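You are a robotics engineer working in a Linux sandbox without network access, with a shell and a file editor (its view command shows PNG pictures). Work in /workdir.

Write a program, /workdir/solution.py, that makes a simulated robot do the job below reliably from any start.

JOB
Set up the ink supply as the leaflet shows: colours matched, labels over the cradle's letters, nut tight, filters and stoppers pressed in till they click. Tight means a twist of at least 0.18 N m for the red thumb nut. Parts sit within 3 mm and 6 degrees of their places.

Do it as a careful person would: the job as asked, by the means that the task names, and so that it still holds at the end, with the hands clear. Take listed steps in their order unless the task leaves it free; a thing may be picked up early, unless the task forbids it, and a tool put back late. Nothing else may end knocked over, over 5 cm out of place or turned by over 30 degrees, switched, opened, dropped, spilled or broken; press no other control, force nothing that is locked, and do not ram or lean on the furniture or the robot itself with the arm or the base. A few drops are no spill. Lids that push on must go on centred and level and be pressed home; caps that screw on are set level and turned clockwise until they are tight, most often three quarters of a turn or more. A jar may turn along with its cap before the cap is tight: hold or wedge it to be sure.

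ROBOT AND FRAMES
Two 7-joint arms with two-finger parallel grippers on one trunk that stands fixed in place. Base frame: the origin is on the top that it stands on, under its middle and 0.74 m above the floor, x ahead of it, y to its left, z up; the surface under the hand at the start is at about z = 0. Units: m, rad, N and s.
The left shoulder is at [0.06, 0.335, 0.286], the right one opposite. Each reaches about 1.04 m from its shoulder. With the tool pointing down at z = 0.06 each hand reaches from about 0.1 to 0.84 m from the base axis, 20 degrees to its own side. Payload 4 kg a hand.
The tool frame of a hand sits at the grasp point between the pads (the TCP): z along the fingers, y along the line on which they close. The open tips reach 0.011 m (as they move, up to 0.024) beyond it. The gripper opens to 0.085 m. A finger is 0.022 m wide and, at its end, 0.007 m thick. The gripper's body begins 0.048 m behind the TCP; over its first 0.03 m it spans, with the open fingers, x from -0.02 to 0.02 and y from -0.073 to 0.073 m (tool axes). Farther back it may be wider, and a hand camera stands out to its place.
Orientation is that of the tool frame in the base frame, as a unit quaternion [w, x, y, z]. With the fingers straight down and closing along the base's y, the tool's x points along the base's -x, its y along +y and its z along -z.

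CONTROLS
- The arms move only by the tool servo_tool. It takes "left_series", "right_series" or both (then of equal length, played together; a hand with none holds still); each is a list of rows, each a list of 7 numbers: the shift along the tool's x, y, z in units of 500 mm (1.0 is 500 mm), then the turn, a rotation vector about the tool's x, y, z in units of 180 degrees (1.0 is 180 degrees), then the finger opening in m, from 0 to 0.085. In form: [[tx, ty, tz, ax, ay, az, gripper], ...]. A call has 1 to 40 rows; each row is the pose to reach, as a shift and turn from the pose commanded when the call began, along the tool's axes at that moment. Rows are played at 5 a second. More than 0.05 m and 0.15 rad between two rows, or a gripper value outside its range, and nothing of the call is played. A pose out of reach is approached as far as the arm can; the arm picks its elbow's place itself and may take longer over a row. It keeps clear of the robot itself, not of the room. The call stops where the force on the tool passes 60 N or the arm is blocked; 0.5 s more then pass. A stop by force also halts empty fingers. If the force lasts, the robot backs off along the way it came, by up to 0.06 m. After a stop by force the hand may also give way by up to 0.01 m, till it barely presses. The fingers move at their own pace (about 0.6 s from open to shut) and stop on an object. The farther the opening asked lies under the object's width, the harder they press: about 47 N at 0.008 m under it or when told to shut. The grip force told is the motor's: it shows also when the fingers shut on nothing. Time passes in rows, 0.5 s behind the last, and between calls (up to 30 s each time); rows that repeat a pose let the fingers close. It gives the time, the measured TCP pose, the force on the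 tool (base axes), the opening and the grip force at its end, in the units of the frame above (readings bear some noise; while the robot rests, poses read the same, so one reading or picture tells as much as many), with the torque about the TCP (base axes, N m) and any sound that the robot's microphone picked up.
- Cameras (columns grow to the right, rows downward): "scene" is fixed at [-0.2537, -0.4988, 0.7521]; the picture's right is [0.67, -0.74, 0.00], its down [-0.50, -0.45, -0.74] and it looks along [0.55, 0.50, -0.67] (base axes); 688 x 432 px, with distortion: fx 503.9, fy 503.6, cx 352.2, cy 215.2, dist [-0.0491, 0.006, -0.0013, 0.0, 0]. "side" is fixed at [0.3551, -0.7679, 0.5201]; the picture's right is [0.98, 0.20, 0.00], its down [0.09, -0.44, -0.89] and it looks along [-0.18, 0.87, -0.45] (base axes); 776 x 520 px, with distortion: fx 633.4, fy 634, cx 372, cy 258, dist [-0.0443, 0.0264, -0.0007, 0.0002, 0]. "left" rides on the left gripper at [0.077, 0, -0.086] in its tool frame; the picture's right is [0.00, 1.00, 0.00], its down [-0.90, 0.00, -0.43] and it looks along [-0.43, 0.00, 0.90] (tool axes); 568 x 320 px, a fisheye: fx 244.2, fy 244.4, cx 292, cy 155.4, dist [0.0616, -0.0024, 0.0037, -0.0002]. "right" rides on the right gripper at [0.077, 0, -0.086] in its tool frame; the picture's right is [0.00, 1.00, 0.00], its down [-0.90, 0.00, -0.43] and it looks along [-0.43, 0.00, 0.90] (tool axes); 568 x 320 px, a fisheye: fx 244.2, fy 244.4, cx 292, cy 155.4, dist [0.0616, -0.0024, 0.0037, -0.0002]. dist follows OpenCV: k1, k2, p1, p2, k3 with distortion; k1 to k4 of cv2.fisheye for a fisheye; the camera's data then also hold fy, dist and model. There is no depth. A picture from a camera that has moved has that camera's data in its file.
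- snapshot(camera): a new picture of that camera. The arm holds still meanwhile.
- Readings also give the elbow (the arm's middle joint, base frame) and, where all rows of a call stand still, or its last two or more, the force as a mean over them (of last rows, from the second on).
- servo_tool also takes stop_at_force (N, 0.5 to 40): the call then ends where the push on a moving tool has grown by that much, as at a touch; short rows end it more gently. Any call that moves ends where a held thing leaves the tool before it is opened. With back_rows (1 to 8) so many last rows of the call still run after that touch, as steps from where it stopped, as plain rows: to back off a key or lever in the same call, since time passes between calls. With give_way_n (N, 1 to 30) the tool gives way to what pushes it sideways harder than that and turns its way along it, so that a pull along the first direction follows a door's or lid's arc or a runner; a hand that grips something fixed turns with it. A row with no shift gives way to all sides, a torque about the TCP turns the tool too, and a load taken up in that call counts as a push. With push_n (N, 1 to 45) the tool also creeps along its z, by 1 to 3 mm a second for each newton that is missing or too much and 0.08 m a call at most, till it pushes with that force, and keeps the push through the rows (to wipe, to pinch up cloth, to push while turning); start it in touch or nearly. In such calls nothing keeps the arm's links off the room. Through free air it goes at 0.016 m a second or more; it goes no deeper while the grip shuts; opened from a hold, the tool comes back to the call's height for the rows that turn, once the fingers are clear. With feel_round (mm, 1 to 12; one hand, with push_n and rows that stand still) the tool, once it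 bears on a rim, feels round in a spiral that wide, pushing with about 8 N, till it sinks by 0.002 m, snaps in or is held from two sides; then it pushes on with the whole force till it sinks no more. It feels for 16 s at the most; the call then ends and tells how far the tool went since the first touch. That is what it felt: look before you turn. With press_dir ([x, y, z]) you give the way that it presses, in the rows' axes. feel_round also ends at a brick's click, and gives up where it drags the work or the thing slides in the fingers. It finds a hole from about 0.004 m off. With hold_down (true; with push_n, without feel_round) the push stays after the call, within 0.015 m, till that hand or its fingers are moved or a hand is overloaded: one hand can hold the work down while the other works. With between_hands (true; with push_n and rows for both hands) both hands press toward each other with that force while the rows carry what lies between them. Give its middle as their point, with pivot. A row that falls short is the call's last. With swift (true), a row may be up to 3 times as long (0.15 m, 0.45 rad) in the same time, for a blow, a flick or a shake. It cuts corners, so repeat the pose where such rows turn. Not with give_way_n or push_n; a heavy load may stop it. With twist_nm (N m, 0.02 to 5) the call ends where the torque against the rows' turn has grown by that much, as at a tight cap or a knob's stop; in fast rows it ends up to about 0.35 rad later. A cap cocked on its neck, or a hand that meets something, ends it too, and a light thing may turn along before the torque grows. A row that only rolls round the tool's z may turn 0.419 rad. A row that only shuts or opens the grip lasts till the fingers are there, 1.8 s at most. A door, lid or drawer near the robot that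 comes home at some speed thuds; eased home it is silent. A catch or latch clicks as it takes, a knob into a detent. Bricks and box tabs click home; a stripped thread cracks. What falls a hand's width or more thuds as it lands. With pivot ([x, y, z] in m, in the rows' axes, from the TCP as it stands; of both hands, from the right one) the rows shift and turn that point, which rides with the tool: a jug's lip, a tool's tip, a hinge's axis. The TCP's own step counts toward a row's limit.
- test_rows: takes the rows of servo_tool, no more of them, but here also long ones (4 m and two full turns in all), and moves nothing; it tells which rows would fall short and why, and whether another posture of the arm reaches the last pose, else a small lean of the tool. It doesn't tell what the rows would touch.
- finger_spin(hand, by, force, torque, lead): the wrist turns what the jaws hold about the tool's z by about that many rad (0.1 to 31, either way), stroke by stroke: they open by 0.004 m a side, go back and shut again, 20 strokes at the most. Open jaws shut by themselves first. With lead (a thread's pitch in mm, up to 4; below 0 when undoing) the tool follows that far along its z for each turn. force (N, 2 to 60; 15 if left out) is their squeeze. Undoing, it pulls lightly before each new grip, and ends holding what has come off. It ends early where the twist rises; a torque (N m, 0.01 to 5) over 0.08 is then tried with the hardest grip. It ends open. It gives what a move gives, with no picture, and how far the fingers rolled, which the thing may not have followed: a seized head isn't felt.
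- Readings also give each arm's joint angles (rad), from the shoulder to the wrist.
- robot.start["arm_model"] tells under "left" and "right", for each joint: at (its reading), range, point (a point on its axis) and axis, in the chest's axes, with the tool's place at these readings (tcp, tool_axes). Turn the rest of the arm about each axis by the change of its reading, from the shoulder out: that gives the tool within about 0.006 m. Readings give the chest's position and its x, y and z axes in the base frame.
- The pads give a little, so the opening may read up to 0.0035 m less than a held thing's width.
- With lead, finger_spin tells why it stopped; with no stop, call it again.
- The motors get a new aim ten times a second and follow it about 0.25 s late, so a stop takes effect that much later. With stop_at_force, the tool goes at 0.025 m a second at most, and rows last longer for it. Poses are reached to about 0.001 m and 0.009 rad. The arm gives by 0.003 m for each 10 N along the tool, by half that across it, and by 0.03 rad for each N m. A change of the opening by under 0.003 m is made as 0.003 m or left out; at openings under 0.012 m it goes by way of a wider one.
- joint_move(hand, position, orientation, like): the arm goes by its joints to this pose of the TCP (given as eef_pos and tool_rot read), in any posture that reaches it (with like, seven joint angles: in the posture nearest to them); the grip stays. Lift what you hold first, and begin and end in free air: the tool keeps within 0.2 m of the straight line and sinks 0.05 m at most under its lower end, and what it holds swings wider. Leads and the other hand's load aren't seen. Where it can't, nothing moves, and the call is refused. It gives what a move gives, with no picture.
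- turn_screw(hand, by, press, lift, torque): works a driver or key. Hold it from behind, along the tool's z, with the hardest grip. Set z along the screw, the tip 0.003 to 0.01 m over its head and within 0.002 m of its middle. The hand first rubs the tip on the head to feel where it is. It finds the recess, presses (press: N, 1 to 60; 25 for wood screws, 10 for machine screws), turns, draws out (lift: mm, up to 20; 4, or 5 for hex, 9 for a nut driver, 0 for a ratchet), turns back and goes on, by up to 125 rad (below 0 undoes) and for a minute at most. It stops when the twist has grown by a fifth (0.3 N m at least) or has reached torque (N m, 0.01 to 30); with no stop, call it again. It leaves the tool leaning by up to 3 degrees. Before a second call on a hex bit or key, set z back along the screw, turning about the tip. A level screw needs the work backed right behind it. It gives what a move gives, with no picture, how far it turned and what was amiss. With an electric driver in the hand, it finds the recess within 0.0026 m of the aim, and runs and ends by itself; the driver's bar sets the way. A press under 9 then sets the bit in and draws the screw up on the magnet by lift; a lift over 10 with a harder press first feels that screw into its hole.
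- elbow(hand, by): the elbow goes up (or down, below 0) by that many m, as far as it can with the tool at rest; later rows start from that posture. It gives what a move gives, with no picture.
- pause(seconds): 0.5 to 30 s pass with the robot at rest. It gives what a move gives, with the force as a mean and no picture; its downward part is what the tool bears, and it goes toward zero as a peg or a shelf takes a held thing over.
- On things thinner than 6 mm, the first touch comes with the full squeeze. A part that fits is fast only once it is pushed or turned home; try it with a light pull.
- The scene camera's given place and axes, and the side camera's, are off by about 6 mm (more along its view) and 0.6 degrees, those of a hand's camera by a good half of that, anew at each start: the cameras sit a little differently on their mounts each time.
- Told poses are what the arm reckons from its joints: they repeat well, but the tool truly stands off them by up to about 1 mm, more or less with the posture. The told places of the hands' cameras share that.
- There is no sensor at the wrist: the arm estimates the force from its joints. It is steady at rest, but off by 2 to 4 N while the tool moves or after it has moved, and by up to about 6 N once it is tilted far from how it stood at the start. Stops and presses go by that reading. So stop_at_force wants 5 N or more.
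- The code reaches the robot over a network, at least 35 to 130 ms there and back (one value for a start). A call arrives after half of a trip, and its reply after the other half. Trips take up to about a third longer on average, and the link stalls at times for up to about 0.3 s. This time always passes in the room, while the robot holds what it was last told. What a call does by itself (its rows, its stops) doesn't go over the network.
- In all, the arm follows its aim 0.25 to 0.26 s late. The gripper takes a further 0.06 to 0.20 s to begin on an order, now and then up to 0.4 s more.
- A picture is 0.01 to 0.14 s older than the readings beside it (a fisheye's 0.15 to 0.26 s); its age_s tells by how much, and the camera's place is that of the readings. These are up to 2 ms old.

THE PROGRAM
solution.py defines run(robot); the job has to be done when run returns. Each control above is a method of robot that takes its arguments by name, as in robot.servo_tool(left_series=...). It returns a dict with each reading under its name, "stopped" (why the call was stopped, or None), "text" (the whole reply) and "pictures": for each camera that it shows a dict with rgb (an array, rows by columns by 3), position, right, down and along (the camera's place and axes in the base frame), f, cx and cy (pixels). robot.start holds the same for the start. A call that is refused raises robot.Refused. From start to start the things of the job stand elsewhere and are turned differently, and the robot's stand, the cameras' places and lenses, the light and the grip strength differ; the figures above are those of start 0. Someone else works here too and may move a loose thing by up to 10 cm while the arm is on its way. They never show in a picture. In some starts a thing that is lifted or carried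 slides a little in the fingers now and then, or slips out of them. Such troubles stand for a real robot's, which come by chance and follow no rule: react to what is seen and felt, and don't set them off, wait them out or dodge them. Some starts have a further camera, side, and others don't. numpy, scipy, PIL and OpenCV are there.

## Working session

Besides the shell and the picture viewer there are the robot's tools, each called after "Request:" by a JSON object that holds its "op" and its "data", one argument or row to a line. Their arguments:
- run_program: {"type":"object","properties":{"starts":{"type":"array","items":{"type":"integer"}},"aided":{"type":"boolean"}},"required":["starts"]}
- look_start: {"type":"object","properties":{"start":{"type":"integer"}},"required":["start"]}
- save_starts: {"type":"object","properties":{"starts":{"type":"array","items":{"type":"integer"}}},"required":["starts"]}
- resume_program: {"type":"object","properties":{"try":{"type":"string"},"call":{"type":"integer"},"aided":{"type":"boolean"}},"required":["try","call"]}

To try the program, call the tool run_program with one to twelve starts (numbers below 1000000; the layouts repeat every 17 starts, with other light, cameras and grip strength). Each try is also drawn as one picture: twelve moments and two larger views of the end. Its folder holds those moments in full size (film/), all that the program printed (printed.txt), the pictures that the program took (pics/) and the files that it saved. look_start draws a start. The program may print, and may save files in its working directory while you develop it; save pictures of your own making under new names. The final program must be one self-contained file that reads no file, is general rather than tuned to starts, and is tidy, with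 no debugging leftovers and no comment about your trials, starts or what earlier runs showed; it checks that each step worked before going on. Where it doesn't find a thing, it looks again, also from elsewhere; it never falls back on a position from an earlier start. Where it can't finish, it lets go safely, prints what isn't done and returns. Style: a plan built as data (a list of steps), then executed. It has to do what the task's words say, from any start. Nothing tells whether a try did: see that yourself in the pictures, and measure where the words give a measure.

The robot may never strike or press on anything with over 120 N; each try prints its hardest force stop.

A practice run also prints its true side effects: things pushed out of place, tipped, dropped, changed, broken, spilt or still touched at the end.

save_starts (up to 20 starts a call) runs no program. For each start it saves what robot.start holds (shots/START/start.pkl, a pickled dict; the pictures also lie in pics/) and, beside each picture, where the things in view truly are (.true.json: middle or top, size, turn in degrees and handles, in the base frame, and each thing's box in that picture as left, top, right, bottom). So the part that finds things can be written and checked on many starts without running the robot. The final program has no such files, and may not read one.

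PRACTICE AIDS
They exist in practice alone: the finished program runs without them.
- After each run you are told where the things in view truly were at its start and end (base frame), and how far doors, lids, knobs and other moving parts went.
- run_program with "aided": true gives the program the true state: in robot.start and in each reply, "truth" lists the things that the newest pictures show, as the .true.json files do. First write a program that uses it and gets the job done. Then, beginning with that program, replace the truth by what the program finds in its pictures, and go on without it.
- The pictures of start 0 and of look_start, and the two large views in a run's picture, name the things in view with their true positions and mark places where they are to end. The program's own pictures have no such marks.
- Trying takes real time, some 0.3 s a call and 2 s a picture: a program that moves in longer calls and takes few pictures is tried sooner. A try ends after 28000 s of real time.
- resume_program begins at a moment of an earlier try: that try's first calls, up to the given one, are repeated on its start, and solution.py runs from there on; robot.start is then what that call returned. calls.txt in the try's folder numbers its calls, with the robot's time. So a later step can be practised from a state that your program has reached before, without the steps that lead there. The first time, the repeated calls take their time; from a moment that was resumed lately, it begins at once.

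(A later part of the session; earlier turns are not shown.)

```bash
cd /workdir; cat src/e_bench.py src/f_pilot.py
```

```text
# ---------------------------------------------------------------- what stands where

def attitudes(count, *tips):
    """Each of the turns (about x and y, in degrees) by which a part may be tipped, at so many headings."""
    tipped = Rotation.from_euler("xy", tips, degrees=True).as_matrix()
    return np.array([spin.R @ R for R in tipped for spin in spins(count)])


@dataclass(eq=False)
class Kind:
    """One sort of part.  Lengths are in metres along its own z, from its origin."""
    shape: Shape
    attitudes: np.ndarray   # how it may be found lying
    twins: list             # the moves that leave it looking nearly the same
    size: float             # a width that no straight-sided patch of it exceeds
    slack: float            # how far from its middle it may be spotted
    foot: float             # its lower end
    depth: float            # how far it goes in, from the first touch to its seat
    proud: float            # how far short of its seat it may stop once it has found the way in
    radius: float = 0.0     # of the piece that the fingers take, if it is round
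    half: float = 0.0       # half the length of that piece

    @property
    def round(self):
        return self.radius > 0

    def height(self, R):
        """How high its origin is over what it stands or lies flat on; a standing plug has its spigot in a hole."""
        if self.round:
            return self.half if abs(R[2, 2]) > 0.8 else self.radius
        return -(shape_body(self.shape).points @ R[2]).min()


HALF_TURN, OVERTURN = Pose(turn(np.pi * Z)), Pose(turn(np.pi * X))
PLUG_ATTITUDES = np.r_[attitudes(1, (0, 0), (0, 180)), attitudes(18, (0, 47), (0, 68), (0, 90), (0, 112), (0, 131))]
TANK_ATTITUDES = attitudes(24, (0, 0), (0, 30), (0, 60), (0, 90), (30, 0), (60, 0), (90, 0))
TANK = Kind(tank_shape(), TANK_ATTITUDES, [HALF_TURN], 0.1, 0.03,
            -42 * MM, (CRADLE_TOP - SLOT_FLOOR) * MM, 4 * MM)
BAR = Kind(bar_shape(), attitudes(60, (0, 0), (90, 0), (0, 15), (0, 32)),
           [Pose(p=x * MM * X) for x in range(-42, 43, 6) if x], 0.03, 0.085, -5 * MM, 20 * MM, 9 * MM)
NUT_ATTITUDES = np.r_[attitudes(1, (0, 0), (0, 180)), attitudes(12, (0, 25), (0, 60), (0, 90), (0, 120), (0, 155))]
NUT = Kind(nut_shape(), NUT_ATTITUDES, [OVERTURN], 0.04, 0.012, -8 * MM, 10 * MM, 8.2 * MM, 13.7 * MM, 8 * MM)
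FILTER = Kind(filter_shape(), PLUG_ATTITUDES, [OVERTURN], 0.026, 0.01, -12 * MM, 7 * MM, 4.5 * MM, 8 * MM, 5 * MM)
STOPPER = Kind(stopper_shape(), PLUG_ATTITUDES, [], 0.026, 0.01, -13 * MM, 7 * MM, 4.5 * MM, 7.1 * MM, 6 * MM)
PLUGS = (FILTER, STOPPER)


def lies(pose):
    return abs(pose.R[2, 2]) < 0.8


@dataclass(eq=False)
class Part:
    name: str
    kind: Kind
    colour: str
    seat: Pose              # where it belongs, in the frame of its base
    base: "Part" = None     # the tank that it goes into; None stands for the cradle
    pose: Pose = None       # where it was last seen; None while it is lost or carried
    offered: bool = False   # whether it has been brought to its seat yet
    fitted: bool = False

    @property
    def middle(self):
        points = shape_body(self.kind.shape).points
        return self.pose((points.max(0) + points.min(0)) / 2)


def kit():
    """The parts in the order of the leaflet."""
    def at(x, y, z):
        return upright(np.array([x, y, z]) * MM)

    top = SLOT_FLOOR + TANK_HEIGHT
    tanks = [Part(f"{colour} tank", TANK, colour, at(SLOT_X[colour], 0, top - 42))
             for colour in ("black", "cyan", "yellow", "magenta")]
    clamp = [Part("clamp bar", BAR, "white", at(0, 0, top + 6)), Part("thumb nut", NUT, "red", at(0, 0, top + 19))]
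    filters = [Part(f"filter of the {tank.name}", FILTER, "cream", at(0, PORT_Y, 59), tank) for tank in tanks]
    stoppers = [Part(f"{tank.colour} stopper", STOPPER, tank.colour, at(0, -PORT_Y, 60), tank) for tank in tanks]
    return tanks + clamp + filters + stoppers


class Body:
    """Solids together with points on them, so that gaps can be measured from either side."""

    def __init__(self, solids, points):
        self.solids, self.points = solids, points

    def __add__(self, other):
        return Body(self.solids + other.solids, np.r_[self.points, other.points])

    def placed(self, pose):
        return Body(self.solids.placed(pose), pose(self.points))

    def gap(self, other):
        """The least distance from a smaller body, as far as it is under a few centimetres."""
        low, high = other.points.min(0) - 0.04, other.points.max(0) + 0.04
        points = self.points[((self.points > low) & (self.points < high)).all(1)]
        near = self.solids.near((low + high) / 2, np.linalg.norm(high - low) / 2)
        return min(near.distance(other.points).min(), other.solids.distance(points).min(initial=1))


def body(solids, step=0.008, faces=False):
    return Body(solids, solids.skin(step, faces))


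@lru_cache(None)
def shape_body(shape):
    return body(shape.solids, 0.012)


@lru_cache(None)
def finger_body(opening_mm):
    pads, links = finger_solids(opening_mm * MM)
    return body(pads, 0.006) + body((links + PALM).grown(2 * MM), 0.02)


WRIST_BODY = body(WRIST.grown(8 * MM), 0.035, faces=True)
TABLE = box((-1000, 1500), (-1500, 1500), (-500, 0))
# What shares the table with the board, from the board's middle: two trays, the leaflet's stand, the walls.
NEIGHBOURS = (box((-155, 110), (384, 410), (0, 72)) + box((-155, 110), (410, 710), (0, 125))
              + box((-175, 95), (-790, -468), (0, 110))
              + box((145, 400), (-340, 340), (0, 10)) + beam((245, 0, -70), (460, 0, 225), 236, 680)
              + box((390, 600), (-1500, 1500), (0, 1500)) + box((-1000, 600), (-1200, -980), (0, 1500)))


class Bench:
    """The kit on the table, as far as it has been seen."""

    def __init__(self):
        self.board = None
        self.cradle = None
        self.parts = kit()

    def things(self, but=None):
        """The shape and pose of everything of the kit that has been found."""
        found = [(BOARD, self.board), (CRADLE, self.cradle)]
        found += [(part.kind.shape, part.pose) for part in self.parts if part is not but]
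        return [(shape, pose) for shape, pose in found if pose is not None]

    def room(self, visit=None):
        """What stands round the board.  Its bounds are generous, so they give way where a part is to be fetched."""
        if self.board is None:
            return TRUNK
        neighbours = NEIGHBOURS.placed(upright(self.board.p))
        if visit is not None:
            neighbours = neighbours.grown(-np.clip(0.03 - neighbours.distance([visit])[0], 0, 0.04))
        return TRUNK + neighbours[neighbours.half.min(1) > 0]

    def screens(self, but=None, cradle=True):
        """What may hide an edge from a camera."""
        solids = [shape.solids.placed(pose) for shape, pose in self.things(but)[1:] if cradle or shape is not CRADLE]
        return sum(solids, TRUNK)

    def lookalikes(self, part):
        """The other parts of the same colour, as far as they have been found."""
        others = [other for other in self.parts if other is not part and other.colour == part.colour and other.pose]
        return sum((other.kind.shape.solids.placed(other.pose) for other in others), Solids()).grown(1.5 * MM)

    def obstacles(self, but=None, visit=None):
        fixed = Body(TABLE + self.room(visit) + TRUNK.grown(4 * MM), TRUNK.skin(0.03, faces=False))
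        return sum((shape_body(shape).placed(pose) for shape, pose in self.things(but)), fixed)

    def base_of(self, part):
        return self.cradle if part.base is None else part.base.pose

    def place_of(self, part):
        """Where the part belongs now."""
        return self.base_of(part) @ part.seat

    def sits(self, part, proud):
        """Whether the part is seen in its seat, the right way round and at most so far short of home."""
        off = self.place_of(part).inv() @ part.pose
        axes = np.abs(np.diag(off.R)) if part.kind in (BAR, FILTER) else np.diag(off.R)
        straight = axes[2] > np.cos(0.22) if part.kind.round else axes.min() > np.cos(0.25 if part.kind is BAR else 0.1)
        return straight and np.linalg.norm(off.p[:2]) < 3.5 * MM and -4 * MM < off.p[2] < proud

    def move_cradle(self, pose):
        """Note the cradle's new place on the board; what is fitted to it goes along."""
        pose = upright((*pose.p[:2], BOARD_TOP), pose.yaw)
        for part in self.parts:
            if part.fitted:
                part.pose = pose @ self.cradle.inv() @ part.pose
        self.cradle = pose

    def levels(self, part, point):
        """The heights of the surfaces on which the part may rest if it is at or next to this point."""
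        solids = BOARD.solids.placed(self.board) + self.screens(part)
        solids = solids.under((*point[:2], max(point[2], 0) + 0.012), 0.03)
        well_on_board = (np.abs(self.board.inv()(point)) < BOARD.solids.half[0] - 0.025)[:2].all()
        heights = np.unique(np.r_[[] if well_on_board else 0, solids.tops].round(4))
        return heights[heights >= min(point[2] - part.kind.size, heights.max())]

# ---------------------------------------------------------------- moving about

CRUISE = 0.165      # the hand and its load cross the table no lower than this
# Directions in which the camera of an upright hand sees past the fingers.
SIGHTS = unit([(0.1, -0.5, -1), (0.1, 0.5, -1), (0, 0, -1), (0.62, 0, -1), (0.45, -0.45, -1), (0.45, 0.45, -1)])


def hand_body(opening, load=None, hold=None):
    hand = finger_body(int(round(opening / MM))) + WRIST_BODY
    return hand if load is None else hand + shape_body(load.kind.shape).placed(hold)


def raised(pose, hand, extra=0.0):
    """The pose lifted straight up to where the hand may cross the table."""
    return pose.shifted(Z * (max(CRUISE - pose(hand.points)[:, 2].min(), 0) + extra))


def eye_pose(target, distance, heading, pitch, aside):
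    """The tool pose whose camera looks at the target, pitched from straight down toward the heading.

    The target shows `aside` rad from the picture's middle, away from the fingers."""
    sight = turn(Z * heading) @ turn(-pitch * Y)
    lean = np.arcsin(-CAMERA_MOUNT.R[0, 2]) - aside
    R = sight @ turn(lean * Y) @ DOWN
    return Pose(R, target + distance * sight[:, 2] - R @ CAMERA_MOUNT.p)


class Pilot:
    """Takes the hands from place to place, one at a time, clear of everything known."""

    def __init__(self, robot, bench):
        self.link, self.bench = Link(robot), bench
        self.arms = [Arm(self.link, hand) for hand in HANDS]
        self.crew = list(self.arms)     # the arms that can reach the work
        self.active = None
        self.snags = []                 # (arm, pose) of aims that were not reached

    @property
    def carrier(self):
        """The arm that holds a part, if any."""
        return next((arm for arm in self.arms if arm.load), None)

    def other(self, arm):
        return self.arms[arm is self.arms[0]]

    def park_pose(self, arm):
        side = np.sign(arm.chain.shoulder[1])
        return Pose(turn(-Z * side * 2.6) @ DOWN, (0.2, side * 0.72, 0.3))

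    def ease(self, arm, pose, hand, before):
        """How awkward it is to come down on this pose from the joint angles `before`, and the angles there."""
        q, strain = arm.chain.postures(pose)
        snags = sum(other is arm and np.less(pose.gap(snag), (0.03, 0.15)).all() for other, snag in self.snags)
        costs = strain + 0.15 * np.abs(q - before).max(1, initial=0) + 2 * snags
        for k in np.argsort(costs)[:3]:
            if arm.chain.follow(q[k], pose, raised(pose, hand)) is not None:
                return costs[k], q[k]
        return np.inf, before

    def engage(self, arm):
        """Put the other arm aside before this one works."""
        if self.active is not arm:
            self.park(self.other(arm))
            self.active = arm

    def park(self, arm):
        if arm.pose.gap(self.park_pose(arm))[0] > 0.02:
            self._travel(arm, self.park_pose(arm))

    def travel(self, arm, target, opening=None, onward=None):
        """Bring the tool to a pose in free air, in a posture from which it can go on to `onward`."""
        self.engage(arm)
        with self.noting_snag(arm, onward or target):
            self._travel(arm, target, opening, onward)

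    @contextmanager
    def noting_snag(self, arm, pose):
        """Make the pose less welcome from now on if the work there goes wrong, other than by a dropped load."""
        try:
            yield
        except Trouble:
            if arm.holds or not arm.load:
                self.snags.append((arm, pose))
            raise

    def _travel(self, arm, target, opening=None, onward=None):
        opening, other = arm.opening if opening is None else opening, self.other(arm)
        obstacles = self.bench.obstacles(arm.load, min(target.p, arm.pose.p, key=lambda p: p[2]))
        obstacles += body(other.chain.limbs(other.joints), 0.1)
        if not self._straight(arm, target, onward or target, arm.body(max(arm.width, opening)), obstacles):
            start, route = self._route(arm, target, onward or target, arm.body(opening), obstacles)
            if start.gap(arm.pose)[0] > 0.004:
                self._expect(arm, arm.glide(start), start)
            if opening < arm.opening - 0.01:
                arm.grip(opening)
            for end, last in route:
                for pose, posture in arm.chain.stages(arm.joints, last) + [(end, last)]:
                    self._sweep(arm, pose, posture)
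        self._expect(arm, arm.glide(target, opening, rest=3), target)

    def _sweep(self, arm, pose, posture):
        """A move by the joints, made in halves if it is refused as a whole."""
        try:
            reply = arm.sweep(pose, posture)
        except Trouble:
            if np.abs(posture - arm.joints).max() < 0.3:
                raise
            middle = (posture + arm.joints) / 2
            self._sweep(arm, arm.chain.place(middle)[2], middle)
            return self._sweep(arm, pose, posture)
        self._expect(arm, reply, pose)

    @staticmethod
    def _expect(arm, reply, pose):
        distance, turning = arm.pose.gap(pose)
        if reply["stopped"] or distance > 0.008 or turning > 0.06:
            raise Trouble(f"the {arm.hand} hand fell short of its aim ({reply['stopped'] or 'out of reach'})")

    @staticmethod
    def _straight(arm, target, onward, hand, obstacles):
        """Whether a short straight move will do."""
        start = arm.pose
        distance, turning = start.gap(target)
        if distance > 0.35 or turning > 1.1:
            return False
        q = arm.chain.follow(arm.joints, start, target)
        if q is None or arm.chain.follow(q, target, onward) is None:
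            return False
        shares = np.linspace(0, 1, 3 + int(distance / 0.015 + turning / 0.1))
        gaps = [obstacles.gap(hand.placed(between(start, target, share))) for share in shares]
        return min(gaps) >= min(0.015, gaps[0] - 0.001, max(gaps[-1] - 0.001, 0))

    def _route(self, arm, target, onward, hand, obstacles):
        """Where to rise to, and the moves by the joints that lead from there to above the target."""
        def lifts(pose, q, origin):
            """The places over the pose that can be reached straight from the origin."""
            heights = [raised(pose, hand, extra) for extra in (0, 0.06, 0.14)]
            heights += [between(pose, heights[0], 0.6), pose]
            tops = [q if high.gap(origin)[0] < 0.004 else arm.chain.follow(q, origin, high) for high in heights]
            return [(rank, high, top) for rank, (high, top) in enumerate(zip(heights, tops)) if top is not None]

        postures, strain = arm.chain.postures(onward)
        costs = strain + 0.15 * np.abs(postures - arm.joints).max(1, initial=0)
        ways = [(costs[k] + 0.2 * (rank + other_rank), start, first, end, last)
                for rank, start, first in lifts(arm.pose, arm.joints, arm.pose)
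                for k in np.argsort(costs)[:9:2] for other_rank, end, last in lifts(target, postures[k], onward)]
        ways.sort(key=lambda way: way[0])
        for detour in (False, True):
            for _, start, first, end, last in ways[:12 if detour else 40]:
                for stops in self._waypoints(arm, first, last) if detour else [[]]:
                    route = stops + [(end, last)]
                    legs = zip([first] + [q for _, q in route], [q for _, q in route])
                    if all(self._sweep_is_clear(arm.chain, a, b, hand, obstacles) for a, b in legs):
                        return start, route
        raise Trouble(f"no clear way for the {arm.hand} arm")

    @staticmethod
    def _waypoints(arm, first, last):
        """Single stops high over the table, those on the shortest detours first."""
        side, stops = np.sign(arm.chain.shoulder[1]), []
        for y, spin in itertools.product((-0.1, 0.15, 0.4), spins(6)):
            pose = Pose(spin.R @ DOWN, (0.33, side * y, 0.36))
            postures, strain = arm.chain.postures(pose)
            for q in postures[np.argsort(strain)[:1]]:
                stops.append((np.abs(q - first).max() + np.abs(q - last).max(), pose, q))
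        return [[stop[1:]] for stop in sorted(stops, key=lambda stop: stop[0])[:6]]

    @staticmethod
    def _sweep_is_clear(chain, a, b, hand, obstacles):
        def room(joints, _, tool):
            forearm = obstacles.solids.distance(np.linspace(joints[3], joints[5], 5)).min() - LIMB_RADIUS
            return min(obstacles.gap(hand.placed(tool)), forearm)

        placed = [chain.place(q) for q in np.linspace(a, b, 3 + int(np.abs(b - a).max() / 0.08))]
        needed = np.clip(min(room(*placed[0]), room(*placed[-1])) - 0.003, 0.004, 0.025)
        return all(room(*place) >= needed for place in placed)

    def watch(self, target, distances, but=None, wish=lambda sights: 0):
        """Two pictures of a point from directions well apart, taken with the hand upright where that is easiest.

        `wish` gives a further cost for the directions of sight."""
        hand, obstacles, screens = hand_body(OPEN), self.bench.obstacles(), self.bench.screens(but)
        options = []
        for arm, distance, spin in itertools.product(self.crew, distances, spins(12)):
            R, sights = spin.R @ DOWN, spin(SIGHTS)
            poses = [Pose(R, target - distance * sight - R @ CAMERA_MOUNT.p) for sight in sights]
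            costs = [self.ease(arm, pose, hand, arm.joints)[0] + 3 * screens.hide(pose(CAMERA_MOUNT.p), [target])[0]
                     for pose in poses]
            for picks in map(list, itertools.combinations(range(len(poses)), 2)):
                narrow = max(1 - angle(*sights[picks]), 0)
                cost = max(costs[k] for k in picks) + 2.5 * narrow + wish(sights[picks]) + 15 * distance
                options.append((cost + 0.8 * (arm is not self.active), arm, [poses[k] for k in picks]))
        is_free = lru_cache(None)(lambda pose: obstacles.gap(hand.placed(pose)) > 0.02)
        for cost, arm, poses in sorted(options, key=lambda option: option[0]):
            if cost < np.inf and all(map(is_free, poses)):
                poses.sort(key=lambda pose: pose.gap(arm.pose)[0])
                return [self.look_from(arm, pose, poses[-1]) for pose in poses]
        views = [view for heading in (0, 90, 180, 270)
                 for view in self.gaze(target, distances[1], [(heading + aside, 25) for aside in (0, 30, -30)])]
        if len(views) < 2:
            raise Trouble("no place from which to look")
        return views

    def gaze(self, target, distance, ways, arms=None, aside=0.18, screens=None):
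        """A list with one picture centred on the target, by the easiest (heading, pitch); empty if none can be had."""
        arms = [self.carrier] if self.carrier else arms or self.crew
        obstacles, screens, options = self.bench.obstacles(), screens or Solids(), []
        for arm, (rank, (heading, pitch)) in itertools.product(arms, enumerate(ways)):
            hand, pose = arm.body(OPEN), eye_pose(target, distance, heading * DEG, pitch * DEG, aside)
            if obstacles.gap(hand.placed(pose)) > 0.012 and not screens.hide(pose(CAMERA_MOUNT.p), [target])[0]:
                cost = self.ease(arm, pose, hand, arm.joints)[0] + 0.5 * rank + 0.8 * (arm is not self.active)
                if cost < np.inf:
                    options.append((cost, arm, pose))
        for _, arm, pose in sorted(options, key=lambda option: option[0])[:3]:
            with suppress(Trouble):
                return [self.look_from(arm, pose)]
        return []

    def look_from(self, arm, pose, onward=None):
        self.travel(arm, pose, None if arm.load else OPEN, onward)
        view = arm.look()
        if arm.load:
            view.fingers += arm.load.kind.shape.solids.grown(3 * MM).placed(arm.load_pose)
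        return view
```

```bash
cd /workdir; cat src/g_grips.py
```

```text
# ---------------------------------------------------------------- choosing how to move a part

DETOUR = 10     # the cost of having to put a part down once more


@dataclass(eq=False)
class Grip:
    tool: Pose              # the tool in the part's frame
    width: float
    cost: float
    final: bool = True      # whether the part can be fitted in this grip, not just moved
    margin: float = 0.012   # how much wider the fingers are on their way to the part
    give: float = 0.0       # how much narrower the part may get by turning between them

    @property
    def opening(self):
        return self.width + self.margin


@dataclass
class Transfer:
    cost: float = np.inf
    arm: Arm = None
    start: Pose = None
    grip: Grip = None
    goal: Pose = None
    final: bool = False     # whether the goal is the part's seat, or only a rest on the way


def stances(kind, pose):
    """The frames that describe the part equally well; a lying round part has its x upward."""
    if kind is BAR and pose.R[2, 2] < 0:
        pose = pose @ OVERTURN
    if not kind.round:
        return [pose]
    if lies(pose):
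        return [pose @ upright((0, 0, 0), np.arctan2(pose.R[2, 1], pose.R[2, 0]))]
    return [pose @ spin for spin in spins(12)]


def grips_at(tips, pointing, closing, width, cost, *more):
    """The two grips, camera to either side, that put the middle between the finger tips at `tips`."""
    tcp = tips - pointing * tip_reach(width)
    return [Grip(Pose(np.c_[np.cross(y, pointing), y, pointing], tcp), width, cost, *more) for y in (closing, -closing)]


def leaning_grips(kind, lean, along, corner, cost):
    """Grips across a round part with the hand leaning from its z toward its x.

    The edge of the tips crosses the axis `along` it toward -z, `corner` from that edge's far end."""
    pointing, edge = -np.cos(lean) * Z - np.sin(lean) * X, np.cos(lean) * X - np.sin(lean) * Z
    return grips_at(-along * Z + (11 * MM - corner) * edge, pointing, Y, 2 * kind.radius, cost)


@lru_cache(None)
def lying_grips(kind):
    """Grips from the upper end of a round part that lies on its side; they let it be stood up."""
    grips = []
    for lean in np.array([33, 41, 50]) * DEG:
        for along, spare, cost in ((2.2, 2, 0.8), (2.2, 3.5, 1.4), (0, 2, 2.3)):
            corner = (kind.radius - spare * MM) / np.cos(lean)
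            beyond = max(corner - 22 * MM, 0) * np.sin(lean)
            grips += leaning_grips(kind, lean, along * MM + beyond, corner, cost + abs(lean - 40 * DEG))
    return grips


@lru_cache(None)
def standing_grips(kind):
    if kind is NUT:
        return [leaning_grips(kind, 0, along * MM, 11 * MM, 0.3 * (4 - along))[0] for along in (4, 1)]
    return [grip for lean, along, corner in ((0, 2.2, 11), (0.3, 2, 17), (0.55, 1, 17.5))
            for grip in leaning_grips(kind, lean, along * MM, corner * MM, 2 * lean)]


def pinches(kind, pose):
    """Grips from any side on a lying round part, or along y on a standing one; they are good only for moving it."""
    points, grips, up = kind.shape.solids.skin(0.001), [], pose.R[2]
    headings, depths = (np.arange(0, 180, 15) * DEG, (4.5, 2.7)) if lies(pose) else ([0], (2.7, 0, -1.8))
    for heading in headings:
        closing = turn(up * heading) @ unit(np.cross(up, Z) if lies(pose) else np.cross(up, X))
        across = points @ closing
        width = np.ptp(across)
        touches = np.array([points[side * across > (side * across).max() - 0.4 * MM].mean(0) for side in (1, -1)])
        skew = angle(touches[0] - touches[1], closing)
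        for lean in np.array([0, 15, -15, 28, -28, 40, -40, 52, -52]) * DEG if skew < 0.5 else []:
            pointing = turn(closing * lean) @ -up
            edge = np.cross(closing, pointing)
            play = 8.5 * MM - np.ptp(touches @ edge) / 2
            awkward = abs(lean) if lies(pose) else 3 * abs(abs(lean) - 38 * DEG)     # leaning lets it be laid down
            for depth, aside, margin in itertools.product(depths, (0, 0.35, -0.35, 1, -1), (12, 7)):
                tips = touches.mean(0) + pointing * (np.ptp(touches @ pointing) / 2 + depth * MM) + aside * play * edge
                cost = 2 + 3 * skew + awkward + 0.7 * abs(aside) + 0.3 * (depths[0] - depth) + 0.2 * (12 - margin)
                grips += grips_at(tips, pointing, closing, width, cost, False, margin * MM, width - 2 * kind.radius)
    return grips


@lru_cache(None)
def tank_grips():
    """By the upper end, to fit it; or anywhere else, from any side, to move it."""
    grips, ways = [], ((Y, 0.048), (X, 0.030))
    for (closing, width), lean, depth in itertools.product(ways, np.arange(-60, 61, 15) * DEG, (24, 14, 5)):
        pointing = turn(closing * lean) @ -Z
        grips += grips_at((28 * Z + depth * pointing) * MM, pointing, closing, width, 2 * abs(lean) + (24 - depth) / 12)
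    for (closing, width), lean, z in itertools.product(ways, np.arange(0, 360, 22.5) * DEG, (0, 18, -18, 36, -36)):
        pointing = turn(closing * lean) @ -Z
        for depth, margin in ((10, 12), (-2, 12), (-2, 7), (-13, 12))[:4 if closing is X else 3]:
            cost = 1 + abs(z) / 24 + (10 - depth) / 20 + 0.2 * (12 - margin)
            tips = (z * Z + depth * pointing) * MM
            if abs(tips[2] - 0.006 * pointing[2]) < 0.038:
                grips += grips_at(tips, pointing, closing, width, cost, False, margin * MM)
    return grips


@lru_cache(None)
def bar_grips():
    """Across its width; or across its height, so as to tip it back when it lies on its side."""
    grips = []
    for x, lean in itertools.product((0, 0.02, -0.02, 0.053, -0.053), (0, 0.25, -0.25, 0.5, -0.5)):
        cost = 20 * abs(x) + 4 * abs(lean)
        grips += grips_at(x * X + (8 * abs(np.sin(lean)) - 3) * MM * Z, turn(Y * lean) @ -Z, Y, 0.014, cost)
        for side in (Y, -Y):
            grips += grips_at(x * X + 2 * MM * side, turn(Z * lean) @ side, Z, 0.010, cost, False)
    return grips


def grips_for(kind, pose, final):
    """(frame, grip) for each grip on a part that has this pose; with `final`, only those that it can be fitted in."""
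    frames = stances(kind, pose)
    if not kind.round:
        grips = tank_grips() if kind is TANK else bar_grips()
    elif lies(pose):
        grips = lying_grips(kind)
    else:
        grips = standing_grips(kind) if frames[0].R[2, 2] > 0 else []
    spare = [(frame, grip) for frame in frames for grip in pinches(kind, frame)] if kind.round and not final else []
    return [(frame, grip) for frame in frames for grip in grips if grip.final or not final] + spare


def rest_attitudes(kind, pose):
    """(cost, turn) for the ways in which a part may be put down, to be taken afresh."""
    rests = [(0, spin.R) for spin in spins(8) if kind not in PLUGS]
    if kind in PLUGS or kind is NUT and pose.R[2, 2] < 0.8:
        rests += [(0, spin.R @ turn(-Y * np.pi / 2)) for spin in spins(10)]
    if kind in (NUT, STOPPER) and pose.R[2, 2] < -0.8:
        rests += [(2, spin.R @ OVERTURN.R) for spin in spins(4)]
    if kind is TANK and pose.R[2, 2] < 0.8:
        axis = np.argmax(np.abs(pose.R[2, :2]))
        rests += [(2, spin.R @ swing(pose.R[:, axis] * np.sign(pose.R[2, axis]), Z) @ pose.R) for spin in spins(8)]
    if kind is BAR and lies(pose):
        rests += [(2, spin.R @ turn(X * roll)) for spin in spins(4) for roll in (0.6, -0.6)]
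    return rests


def crowding(obstacles, own, tool, grip):
    """How tight it is for the hand to come down to a grip, or to leave it; infinite where it would touch."""
    room = obstacles.gap(hand_body(grip.width).placed(tool))
    for lift in (0, 0.015, 0.035, 0.06):
        if room < 1.2 * MM:
            return np.inf
        hand = hand_body(grip.opening).placed(tool.shifted(lift * Z))
        room = min(room, obstacles.gap(hand), own.gap(hand))
    return np.inf if room < 1.2 * MM else max(1 - room / 0.004, 0)


class Planner:
    """Chooses the arm, the grip and the goal for the next move of one part."""

    def __init__(self, pilot, bench, part):
        self.pilot, self.bench, self.part = pilot, bench, part
        self.obstacles, self.body = bench.obstacles(part), shape_body(part.kind.shape)
        turns = spins({TANK: 1, BAR: 2, NUT: 12}.get(part.kind, 24))
        self.seat = bench.place_of(part)
        self.seats = [(0, self.seat @ spin) for spin in turns]
        if part.kind in PLUGS:      # a plug may be let go half way in, where the fingers cannot follow it
            self.seats += [(4, pose.shifted(3.7 * MM * Z)) for _, pose in self.seats]
        self.seating = lru_cache(None)(lambda arm, grip: self.placing(arm, grip, self.seats, arm.joints))

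    def plan(self, afresh=False):
        """The move to the part's seat, or else to a rest from where that is possible."""
        best = Transfer() if afresh else self.fitting(self.ways(True))
        if best.cost > 6:
            ways = self.ways(False)
            for rests in self.rests() if ways else []:
                best = min(best, self.resting(ways, rests), key=lambda move: move.cost)
                if best.cost < ways[0][0] + 7:
                    break
        if best.arm is None:
            raise Trouble(f"no way of moving the {self.part.name} is clear")
        return best

    def in_place(self, grips):
        """How to get at the part with one of these grips where it sits in its seat."""
        frames = [(0, self.seat.shifted(Z * (self.part.pose.p[2] - self.seat.p[2])) @ spin) for spin in spins(12)]
        moves = []
        for arm, grip in itertools.product(self.pilot.crew, grips):
            cost, frame = self.placing(arm, grip, frames, arm.joints)
            moves.append(Transfer(grip.cost + cost + 0.8 * (arm is not self.pilot.active), arm, frame, grip))
        best = min(moves, key=lambda move: move.cost)
        if best.start is None:
            raise Trouble(f"the {self.part.name} cannot be got at")
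        return best

    def ways(self, final):
        """The ways of having the part in a hand: as it is held already, or else by taking it where it lies."""
        arm = self.pilot.carrier
        if arm is None:
            return self.pickings(self.part.pose, final)
        grip = replace(arm.grasp, tool=arm.hold.inv())
        return [(0, arm, None, grip, arm.joints)] if grip.final or not final else []

    def pickings(self, pose, final):
        """(cost, arm, start, grip, joint angles) for each way of taking the part at this pose, easiest first."""
        obstacles, own = self.bench.obstacles(self.part, pose.p), self.body.placed(pose)
        ways = []
        for start, grip in sorted(grips_for(self.part.kind, pose, final), key=lambda item: item[1].cost):
            tool = start @ grip.tool
            arms = [arm for arm in self.pilot.crew if tool.R[2, 2] < -0.3 and len(arm.chain.postures(tool)[0])]
            cost = grip.cost + crowding(obstacles, own, tool, grip) if arms else np.inf
            for arm in arms if cost < np.inf else []:
                strain, q = self.pilot.ease(arm, tool, hand_body(grip.width), arm.joints)
                if strain < np.inf:
                    ways.append((cost + strain + 0.8 * (arm is not self.pilot.active), arm, start, grip, q))
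            if len(ways) > 400:
                break
        return sorted(ways, key=lambda way: way[0])

    def placing(self, arm, grip, goals, before, best=(np.inf, None)):
        """The easiest of the (cost, pose) goals for the part held in this grip, with its whole cost."""
        hand = hand_body(grip.width, self.part, grip.tool.inv())
        for cost, goal in goals:
            tool = goal @ grip.tool
            if cost < best[0] and tool.R[2, 2] < (-0.3 if lies(goal) else 0.1):
                cost += arm.chain.postures(tool)[1].min(initial=np.inf) / 2
                cost += crowding(self.obstacles, self.body.placed(goal), tool, grip) if cost < best[0] else 0
                cost += self.pilot.ease(arm, tool, hand, before)[0] / 2 if cost < best[0] else 0
                best = (cost, goal) if cost < best[0] else best
        return best

    def fitting(self, ways):
        """The best move to the seat by one of these ways of taking the part."""
        best = Transfer()
        for cost, arm, start, grip, _ in ways:
            more, goal = self.seating(arm, grip) if cost < best.cost else (np.inf, None)
            if cost + more < best.cost:
                best = Transfer(cost + more, arm, start, grip, Pose(goal.R, self.seat.p), True)
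        return best

    def resting(self, ways, rests):
        """The best move to one of the rests; the search ends once a few are known that lead on to the seat."""
        best, patience = Transfer(), np.inf
        for cost, arm, start, grip, q in ways:
            more, goal = self.placing(arm, grip, rests, q, (best.cost - cost, None))
            if goal is not None:
                best = Transfer(cost + more, arm, start, grip, goal)
                patience = min(patience, 40 if more < DETOUR else 400)
            patience -= 1
            if patience < 0:
                break
        return best

    def onward(self, pose):
        """What it would cost to fit the part from this pose; at most the price of yet another rest."""
        return min(self.fitting(self.pickings(pose, True)).cost, DETOUR)

    def rests(self):
        """Lists of (cost, pose) at which the part may be put down, one list for each place."""
        kind, pose = self.part.kind, self.part.pose or self.pilot.carrier.load_pose
        for spot in self.free_spots(pose.p):
            flat = [(cost, Pose(R, spot + Z * kind.height(R))) for cost, R in rest_attitudes(kind, pose)]
            flat = [(cost + self.onward(rest), rest) for cost, rest in flat]
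            rests = [(cost + 400 * drop, rest.shifted(Z * drop)) for cost, rest in flat for drop in (0, 0.003, 0.006)]
            yield sorted(rests, key=lambda rest: rest[0])

    def free_spots(self, origin):
        """Places on the board with room round them, in easy reach and not far out of the way from the origin."""
        bench, spots = self.bench, []
        xs, ys = np.arange(-0.1, 0.11, 0.02), np.arange(-0.26, 0.27, 0.02)
        grid = bench.board([(x, y, BOARD_TOP) for x in xs for y in ys])
        solids = bench.screens(self.part) + bench.room() + BOARD.solids[1:].placed(bench.board)
        room = solids.distance(grid + 0.008 * Z)
        needed = min(np.linalg.norm(self.body.points, axis=1).max() + 0.008, 0.9 * room.max())
        remoteness = sum(np.linalg.norm(grid - point, axis=1) for point in ((0.4, 0, 0), origin, self.seat.p))
        for k in np.argsort(0.06 * remoteness - np.minimum(room, needed + 0.05)):
            if room[k] > needed and all(np.linalg.norm(grid[k] - spot) > 0.07 for spot in spots):
                spots.append(grid[k])
        return spots[:4]
```

```bash
cd /workdir; cat src/h_finder.py
```

```text
# ---------------------------------------------------------------- finding things

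SEEN = 0.22     # the least score of a fit that counts
LOW = 0.058     # what is spotted higher than this lies on top of something
LOOSE, FLAT = freedom(4, 8), freedom((4, 4, 0.2), (0.1, 0.1, 8))
NUDGES = np.array(list(itertools.product((-1, 0, 1), repeat=3)))
ANY_WAY = [(0, 0), (180, 0), (30, 15), (-30, 15), (90, 10), (-90, 10)]
# Distance and (heading, pitch) choices of the pictures that tell how a camera sits on its mount.
LENS_VIEWS = [(0.33, ANY_WAY), (0.2, [(0, 15), (-25, 25)]), (0.2, [(90, 25), (-90, 25), (60, 30), (-60, 30)]),
              (0.2, [(180, 15), (150, 10), (-150, 10)])]
LENS_VIEWS_AFAR = [(0.2, [(heading + aside, pitch) for pitch in (35, 48) for aside in (0, 12, -12)])
                   for heading in (-90, -50, -130, 90, 50, 130)]
# Rounds of searching: the camera's height, and the spots that it looks at, from the board's middle.
ROUNDS = [(0.3, [(0.01, 0.33), (-0.04, 0.17), (0.03, 0), (0.03, -0.17), (0.01, -0.34), (-0.11, -0.33), (-0.11, -0.16)]),
          (0.29, [(x, s * y) for x, s in ((0.1, 1), (-0.12, -1)) for y in (-0.4, -0.2, 0, 0.15, 0.3)]),
          (0.38, [(x, s * y) for x, s in ((-0.25, 1), (0, -1), (0.18, 1)) for y in (-0.6, -0.3, 0, 0.3, 0.5)])]


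class Finder:
    """Keeps the bench up to date from pictures."""

    def __init__(self, pilot, bench):
        self.pilot, self.bench = pilot, bench
        self.surveyed = False
        self.cradle_moved = False
        self.mirages = []       # places where a part seemed to be and was not

    def survey(self):
        """Find the board and the cradle, learn how the cameras sit, and find the parts; later only a moved cradle."""
        bench, pilot = self.bench, self.pilot
        if self.cradle_moved:
            self.find_cradle(self.sweep(*ROUNDS[0]))
            self.note_cradle(self.fit_cradle(bench.cradle, self.view_cradle()))
            self.cradle_moved = False
        if self.surveyed:
            return
        pilot.crew = list(pilot.arms)
        self.find_board()
        views = self.sweep(*ROUNDS[0])
        bench.board = (find_board(views) or Fit(bench.board, 0, 0)).pose
        self.find_cradle(views)
        for arm in (pilot.active, pilot.other(pilot.active)):
            views += self.tune_lens(arm, [view for view in views if view.lens is arm.lens])
        self.read_letters(views)
        self.search(bench.parts, [view for view in views if any(view.lens is arm.lens for arm in pilot.crew)])
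        self.surveyed = True

    def find_board(self):
        views = []
        for x, y in ((0.33, 0.15), (0.33, -0.3), (0.4, -0.05), (0.3, -0.6), (0.3, 0.5)):
            views += self.pilot.gaze(np.array([x, y, 0]), 0.52, ANY_WAY)
            fit = find_board(views) if len(views) > 1 else None
            if fit:
                self.bench.board = fit.pose
                return
        raise Trouble("the kit board is not to be seen")

    def sweep(self, height, spots):
        return [view for x, y in spots for view in self.pilot.gaze(self.bench.board.p + (x, y, 0), height, ANY_WAY)]

    def tune_lens(self, arm, earlier):
        """Calibrate this arm's camera on the cradle; an arm that cannot get there is left out of the work."""
        bench, middle = self.bench, self.bench.cradle((0, 0, 0.04))
        views = []
        for distance, ways in LENS_VIEWS + LENS_VIEWS_AFAR:
            views += self.pilot.gaze(middle, distance, ways, [arm]) if len(views) < 4 else []
        if len(views) < 3:
            self.pilot.crew = [other for other in self.pilot.crew if other is not arm]
            return []
        things = [(CRADLE, bench.cradle, bench.screens(cradle=False)), (BOARD, bench.board, bench.screens())]
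        bench.cradle, bench.board = (upright((*pose.p[:2], z), pose.yaw)
                                     for pose, z in zip(calibrate(arm.lens, views + earlier, things), (BOARD_TOP, 0)))
        return views

    def fit_cradle(self, guess, views):
        """The fit of the cradle from this guess, with the fitted parts taken along as screens."""
        shift = guess @ (self.bench.cradle or guess).inv()
        fitted = [part.kind.shape.solids.placed(shift @ part.pose) for part in self.bench.parts if part.fitted]
        nearest = sorted(views, key=lambda view: view.pixel_size(guess.p))[:4]
        stiffness = freedom((8, 8, 0.3), (0.03, 0.03, 5))
        return refine(CRADLE, guess, nearest, stiffness, sum(fitted, TRUNK), (6, 4, 3, 2, 2))

    def note_cradle(self, fit):
        """Follow the small shifts of the cradle, by a fit that is well borne out."""
        if fit.support > 0.4 and fit.count > 100:
            self.bench.move_cradle(fit.pose)

    def find_cradle(self, views):
        """Find the cradle by its slots or by a tank in it; its letters face the way they did, if that is known."""
        bench = self.bench
        guesses = cradle_guesses(views, bench.board)
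        if bench.cradle:
            guesses = [bench.cradle] + [g if g.R[:, 0] @ bench.cradle.R[:, 0] > 0 else g @ HALF_TURN for g in guesses]
        for tank in [part for part in bench.parts if part.fitted and part.kind is TANK and part.colour != "black"][:2]:
            for point, yaw in itertools.product(self.candidates(tank, views, [0.09], TRUNK)[:1], np.arange(-42, 43, 6)):
                guesses.append(upright((*point[:2], tank.pose.p[2]), bench.cradle.yaw + yaw * DEG) @ tank.seat.inv())
        best = strongest(self.fit_cradle(guess, views) for guess in guesses)
        if best.support < 0.15:
            raise Trouble("the cradle is not to be seen")
        bench.move_cradle(best.pose)

    def read_letters(self, views):
        """Settle which long side of the cradle bears the coloured letters."""
        cradle, views = self.bench.cradle, list(views)
        for side in (90, -90, 60, -120, None):
            votes = letter_votes(cradle, views) - letter_votes(cradle @ HALF_TURN, views)
            if abs(votes) > 0.6:
                self.bench.cradle = cradle if votes > 0 else cradle @ HALF_TURN
                return
            if side:
                ways = [(cradle.yaw / DEG + side + aside, pitch) for aside in (0, 30, -30) for pitch in (35, 22)]
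                views += self.pilot.gaze(cradle((0, 0, 0.03)), 0.33, ways)
        raise Trouble("the cradle's letters are not to be seen")

    def search(self, wanted, views=None):
        """Look over the table, farther afield each round, till the wanted parts are found; check the rest as well."""
        bench, seen = self.bench, []
        for number, (height, spots) in enumerate(ROUNDS):
            seen += views if views and not number else self.sweep(height, spots)
            seen += [] if views or number else self.view_cradle()
            self.find_cradle(seen)
            for part in bench.parts:
                if part.pose and not part.fitted and 0 < self.confirm(part, seen, part.pose).support < 0.6 * SEEN:
                    part.pose = None
            self.spot_all(seen, wide=number > 0)
            if all(part.pose for part in wanted):
                return

    def spot_all(self, views, wide):
        """Big before small and coloured before black, since what is known no longer misleads; then once more."""
        parts = sorted(self.bench.parts, key=lambda part: part.colour == "black")
        for kinds, again, part in itertools.product(((TANK,), (BAR, NUT), PLUGS), (False, True), parts):
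            if part.kind in kinds and part.pose is None and all(arm.load is not part for arm in self.pilot.arms):
                self.spot(part, views, wide, again)

    def spot(self, part, views, wide, thorough):
        """Take the best fit among the likely places; `thorough` first adds nearer pictures of the likeliest."""
        bench = self.bench
        known = bench.screens(part).grown(3 * MM) + (Solids() if wide else bench.room().grown(-0.01))
        heights = (0.025, 0.055, 0.085) if part.kind is TANK else (0.008, 0.017, 0.026, 0.06, 0.112, 0.124)
        points = self.candidates(part, views, heights, known)[:2 if thorough else 10 if wide else 6]
        for point, heading in itertools.product(points, (0, 120, -120)) if thorough else []:
            views += self.pilot.gaze(point, 0.25, [(heading + aside, 18) for aside in (0, 30, -30)])
        merit, seat = SEEN, [bench.place_of(part).p] if part.offered else []
        for point in seat + points:
            fit = self.recognise(part, views, point, thorough)
            doubts = sum(np.linalg.norm(p - fit.pose.p) < 0.015 for kind, p in self.mirages if kind is part.kind)
            if fit.support * 0.7 ** doubts > merit:
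                part.pose, merit = fit.pose, fit.support * 0.7 ** doubts
            if merit > 0.42:
                break

    def candidates(self, part, views, heights, known):
        """Points, likeliest first, at which the views agree on a patch of the part's colour outside what is known."""
        kind, board, cell = part.kind, self.bench.board.p, 0.003
        xs, ys = board[0] + np.arange(-0.45, 0.3, cell), board[1] + np.arange(-0.7, 0.6, cell)
        astray = np.hypot(np.maximum(np.abs(xs - board[0]) - BOARD.solids.half[0, 0], 0)[:, None],
                          np.maximum(np.abs(ys - board[1]) - BOARD.solids.half[0, 1], 0))
        spread, found, room = (0.011 if kind in (TANK, BAR) else 0.004) / cell, [], self.bench.room().grown(-0.01)
        for z in heights:
            veils, votes, voices = known[known.tops > z] + self.bench.lookalikes(part), 0, 1.0
            for view in views:
                image, valid = view.plan_view(view.likeness(part.colour, kind.size), z, xs, ys, view.shadow(veils))
                x, y, height = view.camera.p
                nearness = np.minimum(0.12 / ((xs[:, None] - x) ** 2 + (ys - y) ** 2 + (height - z) ** 2), 2)
                votes, voices = votes + image * valid * nearness, voices + valid * nearness
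            patch, surroundings = (cv2.GaussianBlur((votes / voices) ** 2, (0, 0), k * spread) for k in (1, 3))
            merit = (patch - 0.7 * surroundings) / (1 + 4 * surroundings)
            for i, j in np.argwhere((merit == cv2.dilate(merit, np.ones((7, 7)))) & (merit > 0.012)):
                point = np.array([xs[i], ys[j], z])
                gap = known.distance([point])[0]
                if gap > -3 * MM and (z < LOW or part.fitted or gap < 0.4 * kind.size + 0.01):
                    found.append((merit[i, j] / (1 + astray[i, j] / 0.2 + 2 * (room.distance([point])[0] < 0)), point))
        points = []
        for _, point in sorted(found, key=lambda item: -item[0]):
            if all(np.linalg.norm(point - other) > kind.slack + 0.01 for other in points):
                points.append(point)
        return points

    def evidence(self, part, views, point):
        """The nearest views that show the point, each with its image of what speaks for the part and against it."""
        screens, around = self.bench.screens(part), point + 0.4 * part.kind.slack * np.array([X, -X, Y, -Y, Z, 0 * Z])
        views, evidence = [view for view in views if view.sees(around, screens).sum() >= 3], []
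        for view in sorted(views, key=lambda view: view.pixel_size(point))[:5]:
            image = view.likeness(part.colour, part.kind.size) - 0.4
            silent = in_front(view, screens, point) | (view.shadow(self.bench.lookalikes(part)) & (image > 0))
            evidence.append((view, image * ~silent))
        return evidence

    def scored(self, part, evidence, guess, stiffness):
        """The fit from this guess, scored by its edges and its colour together."""
        shape, views, screens = part.kind.shape, [view for view, _ in evidence], self.bench.screens(part)
        reaches = (8, 6, 4, 3, 2, 2) if part.kind is TANK else (4, 3, 2.5, 2, 2)
        fit = refine(shape, guess, views, stiffness, screens, reaches)
        share = coverage(shape, fit.pose, evidence) if screens.distance([fit.pose.p])[0] > -4 * MM else 0
        return Fit(fit.pose, 1e-3 + fit.support * np.sqrt(max(share, 0)), fit.count)

    def confirm(self, part, views, guess):
        """The fit from a pose at which the part has been seen; its score is zero if no view shows the place."""
        evidence, stiffness = self.evidence(part, views, guess.p), freedom((2, 2, 0.3), (0.5, 0.5, 3))
        return self.scored(part, evidence, guess, stiffness) if evidence else Fit(guess, 0.0, 0)

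    def rested(self, part, pose):
        """The pose laid exactly on the surface under it, or None if it is far from standing or lying flat there."""
        kind, axis = part.kind, np.argmax(np.abs(pose.R[2]))
        up = pose.R[:, axis] * np.sign(pose.R[2, axis])
        if kind.round and lies(pose):
            up = unit(Z - pose.R[:, 2] * pose.R[2, 2])
        R = swing(up, Z) @ pose.R
        heights = self.bench.levels(part, pose.p) + kind.height(R)
        z = heights[np.abs(heights - pose.p[2]).argmin()]
        return Pose(R, (*pose.p[:2], z)) if angle(up, Z) < 28 * DEG and abs(z - pose.p[2]) < 6 * MM else None

    def polished(self, part, evidence, guess):
        """The fit from this guess, or the one flat on the surface if that does about as well."""
        fit = self.scored(part, evidence, guess, LOOSE)
        flat = self.rested(part, fit.pose)
        flat = flat and self.scored(part, evidence, flat, FLAT)
        return flat if flat and flat.support > 0.85 * fit.support else fit

    def recognise(self, part, views, point, thorough=False):
        """The best fit of the part near the point, however it lies; if it is weak, `thorough` tries harder."""
        kind, evidence = part.kind, self.evidence(part, views, point)
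        if len(evidence) < 2:
            return Fit(upright(point), 0.0, 0)
        floors = self.bench.levels(part, point)
        if kind in PLUGS and floors.max() > 2 * BOARD_TOP:      # its spigot may be in a hole
            floors = np.r_[floors, floors.max() - kind.depth]
        guesses = silhouettes(kind.shape, kind.attitudes, point, kind.slack, floors, evidence)
        flat = list(filter(None, (self.rested(part, guess) for guess in guesses if np.abs(guess.R[2]).max() > 0.99)))
        known = list(filter(None, (part.pose, part.offered and self.bench.place_of(part))))
        fits = [self.scored(part, evidence, guess, LOOSE) for guess in guesses[:6] + known]
        fits += [self.scored(part, evidence, guess, FLAT) for guess in flat[:3]]
        if thorough and strongest(fits).support < 0.5:
            fits += [self.scored(part, evidence, guess.shifted(0.1 * kind.size * way), FLAT)
                     for guess in flat[:8] for way in (0 * X, X, -X, Y, -Y)]
            for step in (16 * DEG, 11 * DEG, 6 * DEG):
                nearby = np.array([turn(step * way) @ guess.R for guess in guesses[:4] for way in NUDGES])
                guesses = silhouettes(kind.shape, nearby, point, kind.slack, floors, evidence)
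                fits += [self.scored(part, evidence, guess, LOOSE) for guess in guesses[:3]]
        best = strongest(fits).pose
        guesses = [best] + [pose @ twin for pose in (best, self.rested(part, best)) if pose for twin in kind.twins]
        return max((self.polished(part, evidence, guess) for guess in guesses),
                   key=lambda fit: fit.support + (0.1 * self.label_votes(part, fit.pose, views) if kind is TANK else 0))

    def label_votes(self, tank, pose, views):
        return label_votes(pose, views, self.bench.screens(tank))

    def close_views(self, part):
        """Pictures of the part from close by; of a tank, such that a narrow side shows."""
        def wish(sights):
            return 4 * max(0.35 - np.abs(sights @ part.pose.R[:, 1]).max(), 0) * (part.kind is TANK)

        return self.pilot.watch(part.middle, (0.15, 0.19, 0.25) if part.kind.round else (0.2, 0.24, 0.3), part, wish)

    def locate(self, part):
        """Find out exactly how a loose part lies, searching for it if it is not where it was."""
        for _ in range(4):
            if part.pose is None:
                self.search([part])
            if part.pose is None:
                break
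            views = self.close_views(part)
            if np.linalg.norm(part.pose.p - self.bench.cradle.p) < 0.16:
                self.note_cradle(self.fit_cradle(self.bench.cradle, views))
            fit = self.recognise(part, views, part.middle, thorough=True)
            if fit.support > SEEN:
                moved = np.linalg.norm(fit.pose.p - part.pose.p) > 0.008
                part.pose = fit.pose
                if not moved:
                    return views + (self.tell_ends(part) if part.kind is FILTER else [])
            else:
                self.mirages.append((part.kind, part.pose.p))
                part.pose = None
        raise Trouble(f"the {part.name} is not to be found")

    def tell_ends(self, part):
        """Settle which end of a lying filter is the longer, chamfered one, from very close and side on."""
        axis, views, votes = part.pose.R[:, 2], [], 0.0
        heading, screens = np.arctan2(axis[1], axis[0]) / DEG, self.bench.screens(part)
        for distance, side in itertools.product((0.065, 0.085, 0.11), (90, -90)) if lies(part.pose) else []:
            ways = [(heading + side + aside, pitch) for pitch in (35, 22, 5) for aside in (0, 20, -20)]
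            for view in self.pilot.gaze(part.pose.p, distance, ways, aside=0.42, screens=screens):
                here, turned = (refine(part.kind.shape, part.pose @ twin, [view], freedom((2, 2, 0.5), (1, 1, 4)),
                                       screens, (7, 4, 3, 2, 2)) for twin in (Pose(), OVERTURN))
                views, votes = views + [view], votes + here.support - turned.support
            if len(views) >= 3 or len(views) and abs(votes) > 0.09:
                break
        if votes < 0:
            part.pose = part.pose @ OVERTURN
        return views

    def view_cradle(self):
        """Pictures of the cradle from its two long sides and from above."""
        cradle, views = self.bench.cradle, []
        for side, pitches in ((90, (40, 25)), (-90, (40, 25)), (0, (0, 12))):
            ways = [(cradle.yaw / DEG + side + aside, pitch) for aside in (0, 30, -30, 60, -60) for pitch in pitches]
            views += self.pilot.gaze(cradle((0, 0, 0.085)), 0.21, ways if side else ANY_WAY)
        return views

    def inspect(self, parts):
        """Look the fitted parts over, the doubtful ones from close by; returns those that are not in their seats."""
        bench, views = self.bench, self.view_cradle()
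        self.note_cradle(self.fit_cradle(bench.cradle, views))
        for part in parts:
            backward = part.kind is TANK and self.label_votes(part, part.pose, views) < 0
            if backward or self.confirm(part, views, part.pose).support < SEEN:
                part.fitted = False
                self.locate(part)
                if bench.sits(part, 3 * MM):
                    part.pose, part.fitted = bench.place_of(part), True
        return [part for part in parts if not part.fitted]

    def in_hand(self, arm, view):
        """See how the load really sits between the pads; it may have slid or turned there."""
        kind, tool, screens, fits = arm.load.kind, view.tool, self.bench.screens(), []
        leeway, tilts = (0.7, [0]) if kind in PLUGS else (3, [0, 9, -9])        # a plug is too light to swing
        stiffness, down = freedom((0.8, 0.4, 0.8), (0.5, leeway, 0.5), tool.R), unit(-tool.R[2] * [1, 0, 1])
        slides = sorted(np.arange(-3 * MM, kind.size / 3, 3 * MM), key=abs)
        for tilt, aside, slide in itertools.product(tilts, (0, 3 * MM, -3 * MM), slides):
            start = Pose(turn(Y * tilt * DEG), slide * down + aside * np.cross(Y, down)) @ arm.hold
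            anchor = start if slide > 7 * MM else arm.grasp.tool.inv()
            fit = refine(kind.shape, tool @ anchor, [view], stiffness, screens, (4, 3, 2, 2), tool @ start)
            fits.append((fit.support - 0.45 * np.hypot(aside, slide) / kind.size - 0.003 * abs(tilt), fit, anchor))
            if fits[-1][0] > 0.7:
                break
        _, fit, anchor = max(fits, key=lambda item: item[0])
        arm.hold, arm.grasp = tool.inv() @ fit.pose, replace(arm.grasp, tool=anchor.inv())
        return fit

    def base_in(self, view, arm):
        """The pose, as this view shows it, of the cradle or tank that the arm's load goes into."""
        bench, part = self.bench, arm.load
        load = part.kind.shape.solids.grown(1.5 * MM).placed(arm.load_pose)
        base = cradle = refine_round(3.5 * MM, 1, CRADLE, bench.cradle, [view], freedom((2, 2, 0.7), (0.15, 0.15, 1)),
                                     bench.screens(cradle=False) + load, (7, 5, 3.5, 2.5, 2, 2))
        if part.base:
            guess = cradle.pose @ part.base.seat
            base = refine_round(2 * MM, 1, TANK.shape, guess, [view], freedom((0.8, 0.8, 0.4), (0.2, 0.2, 0.7)),
                                bench.screens(part.base) + load, (4, 3, 2, 2))
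            base = base if base.support > 0.33 else replace(cradle, pose=guess)
        if base.support < 0.33 and cradle.count > 60:
            self.cradle_moved = True
            raise Trouble(f"the seat of the {part.name} is not where it was")
        self.note_cradle(cradle)
        return base.pose
```

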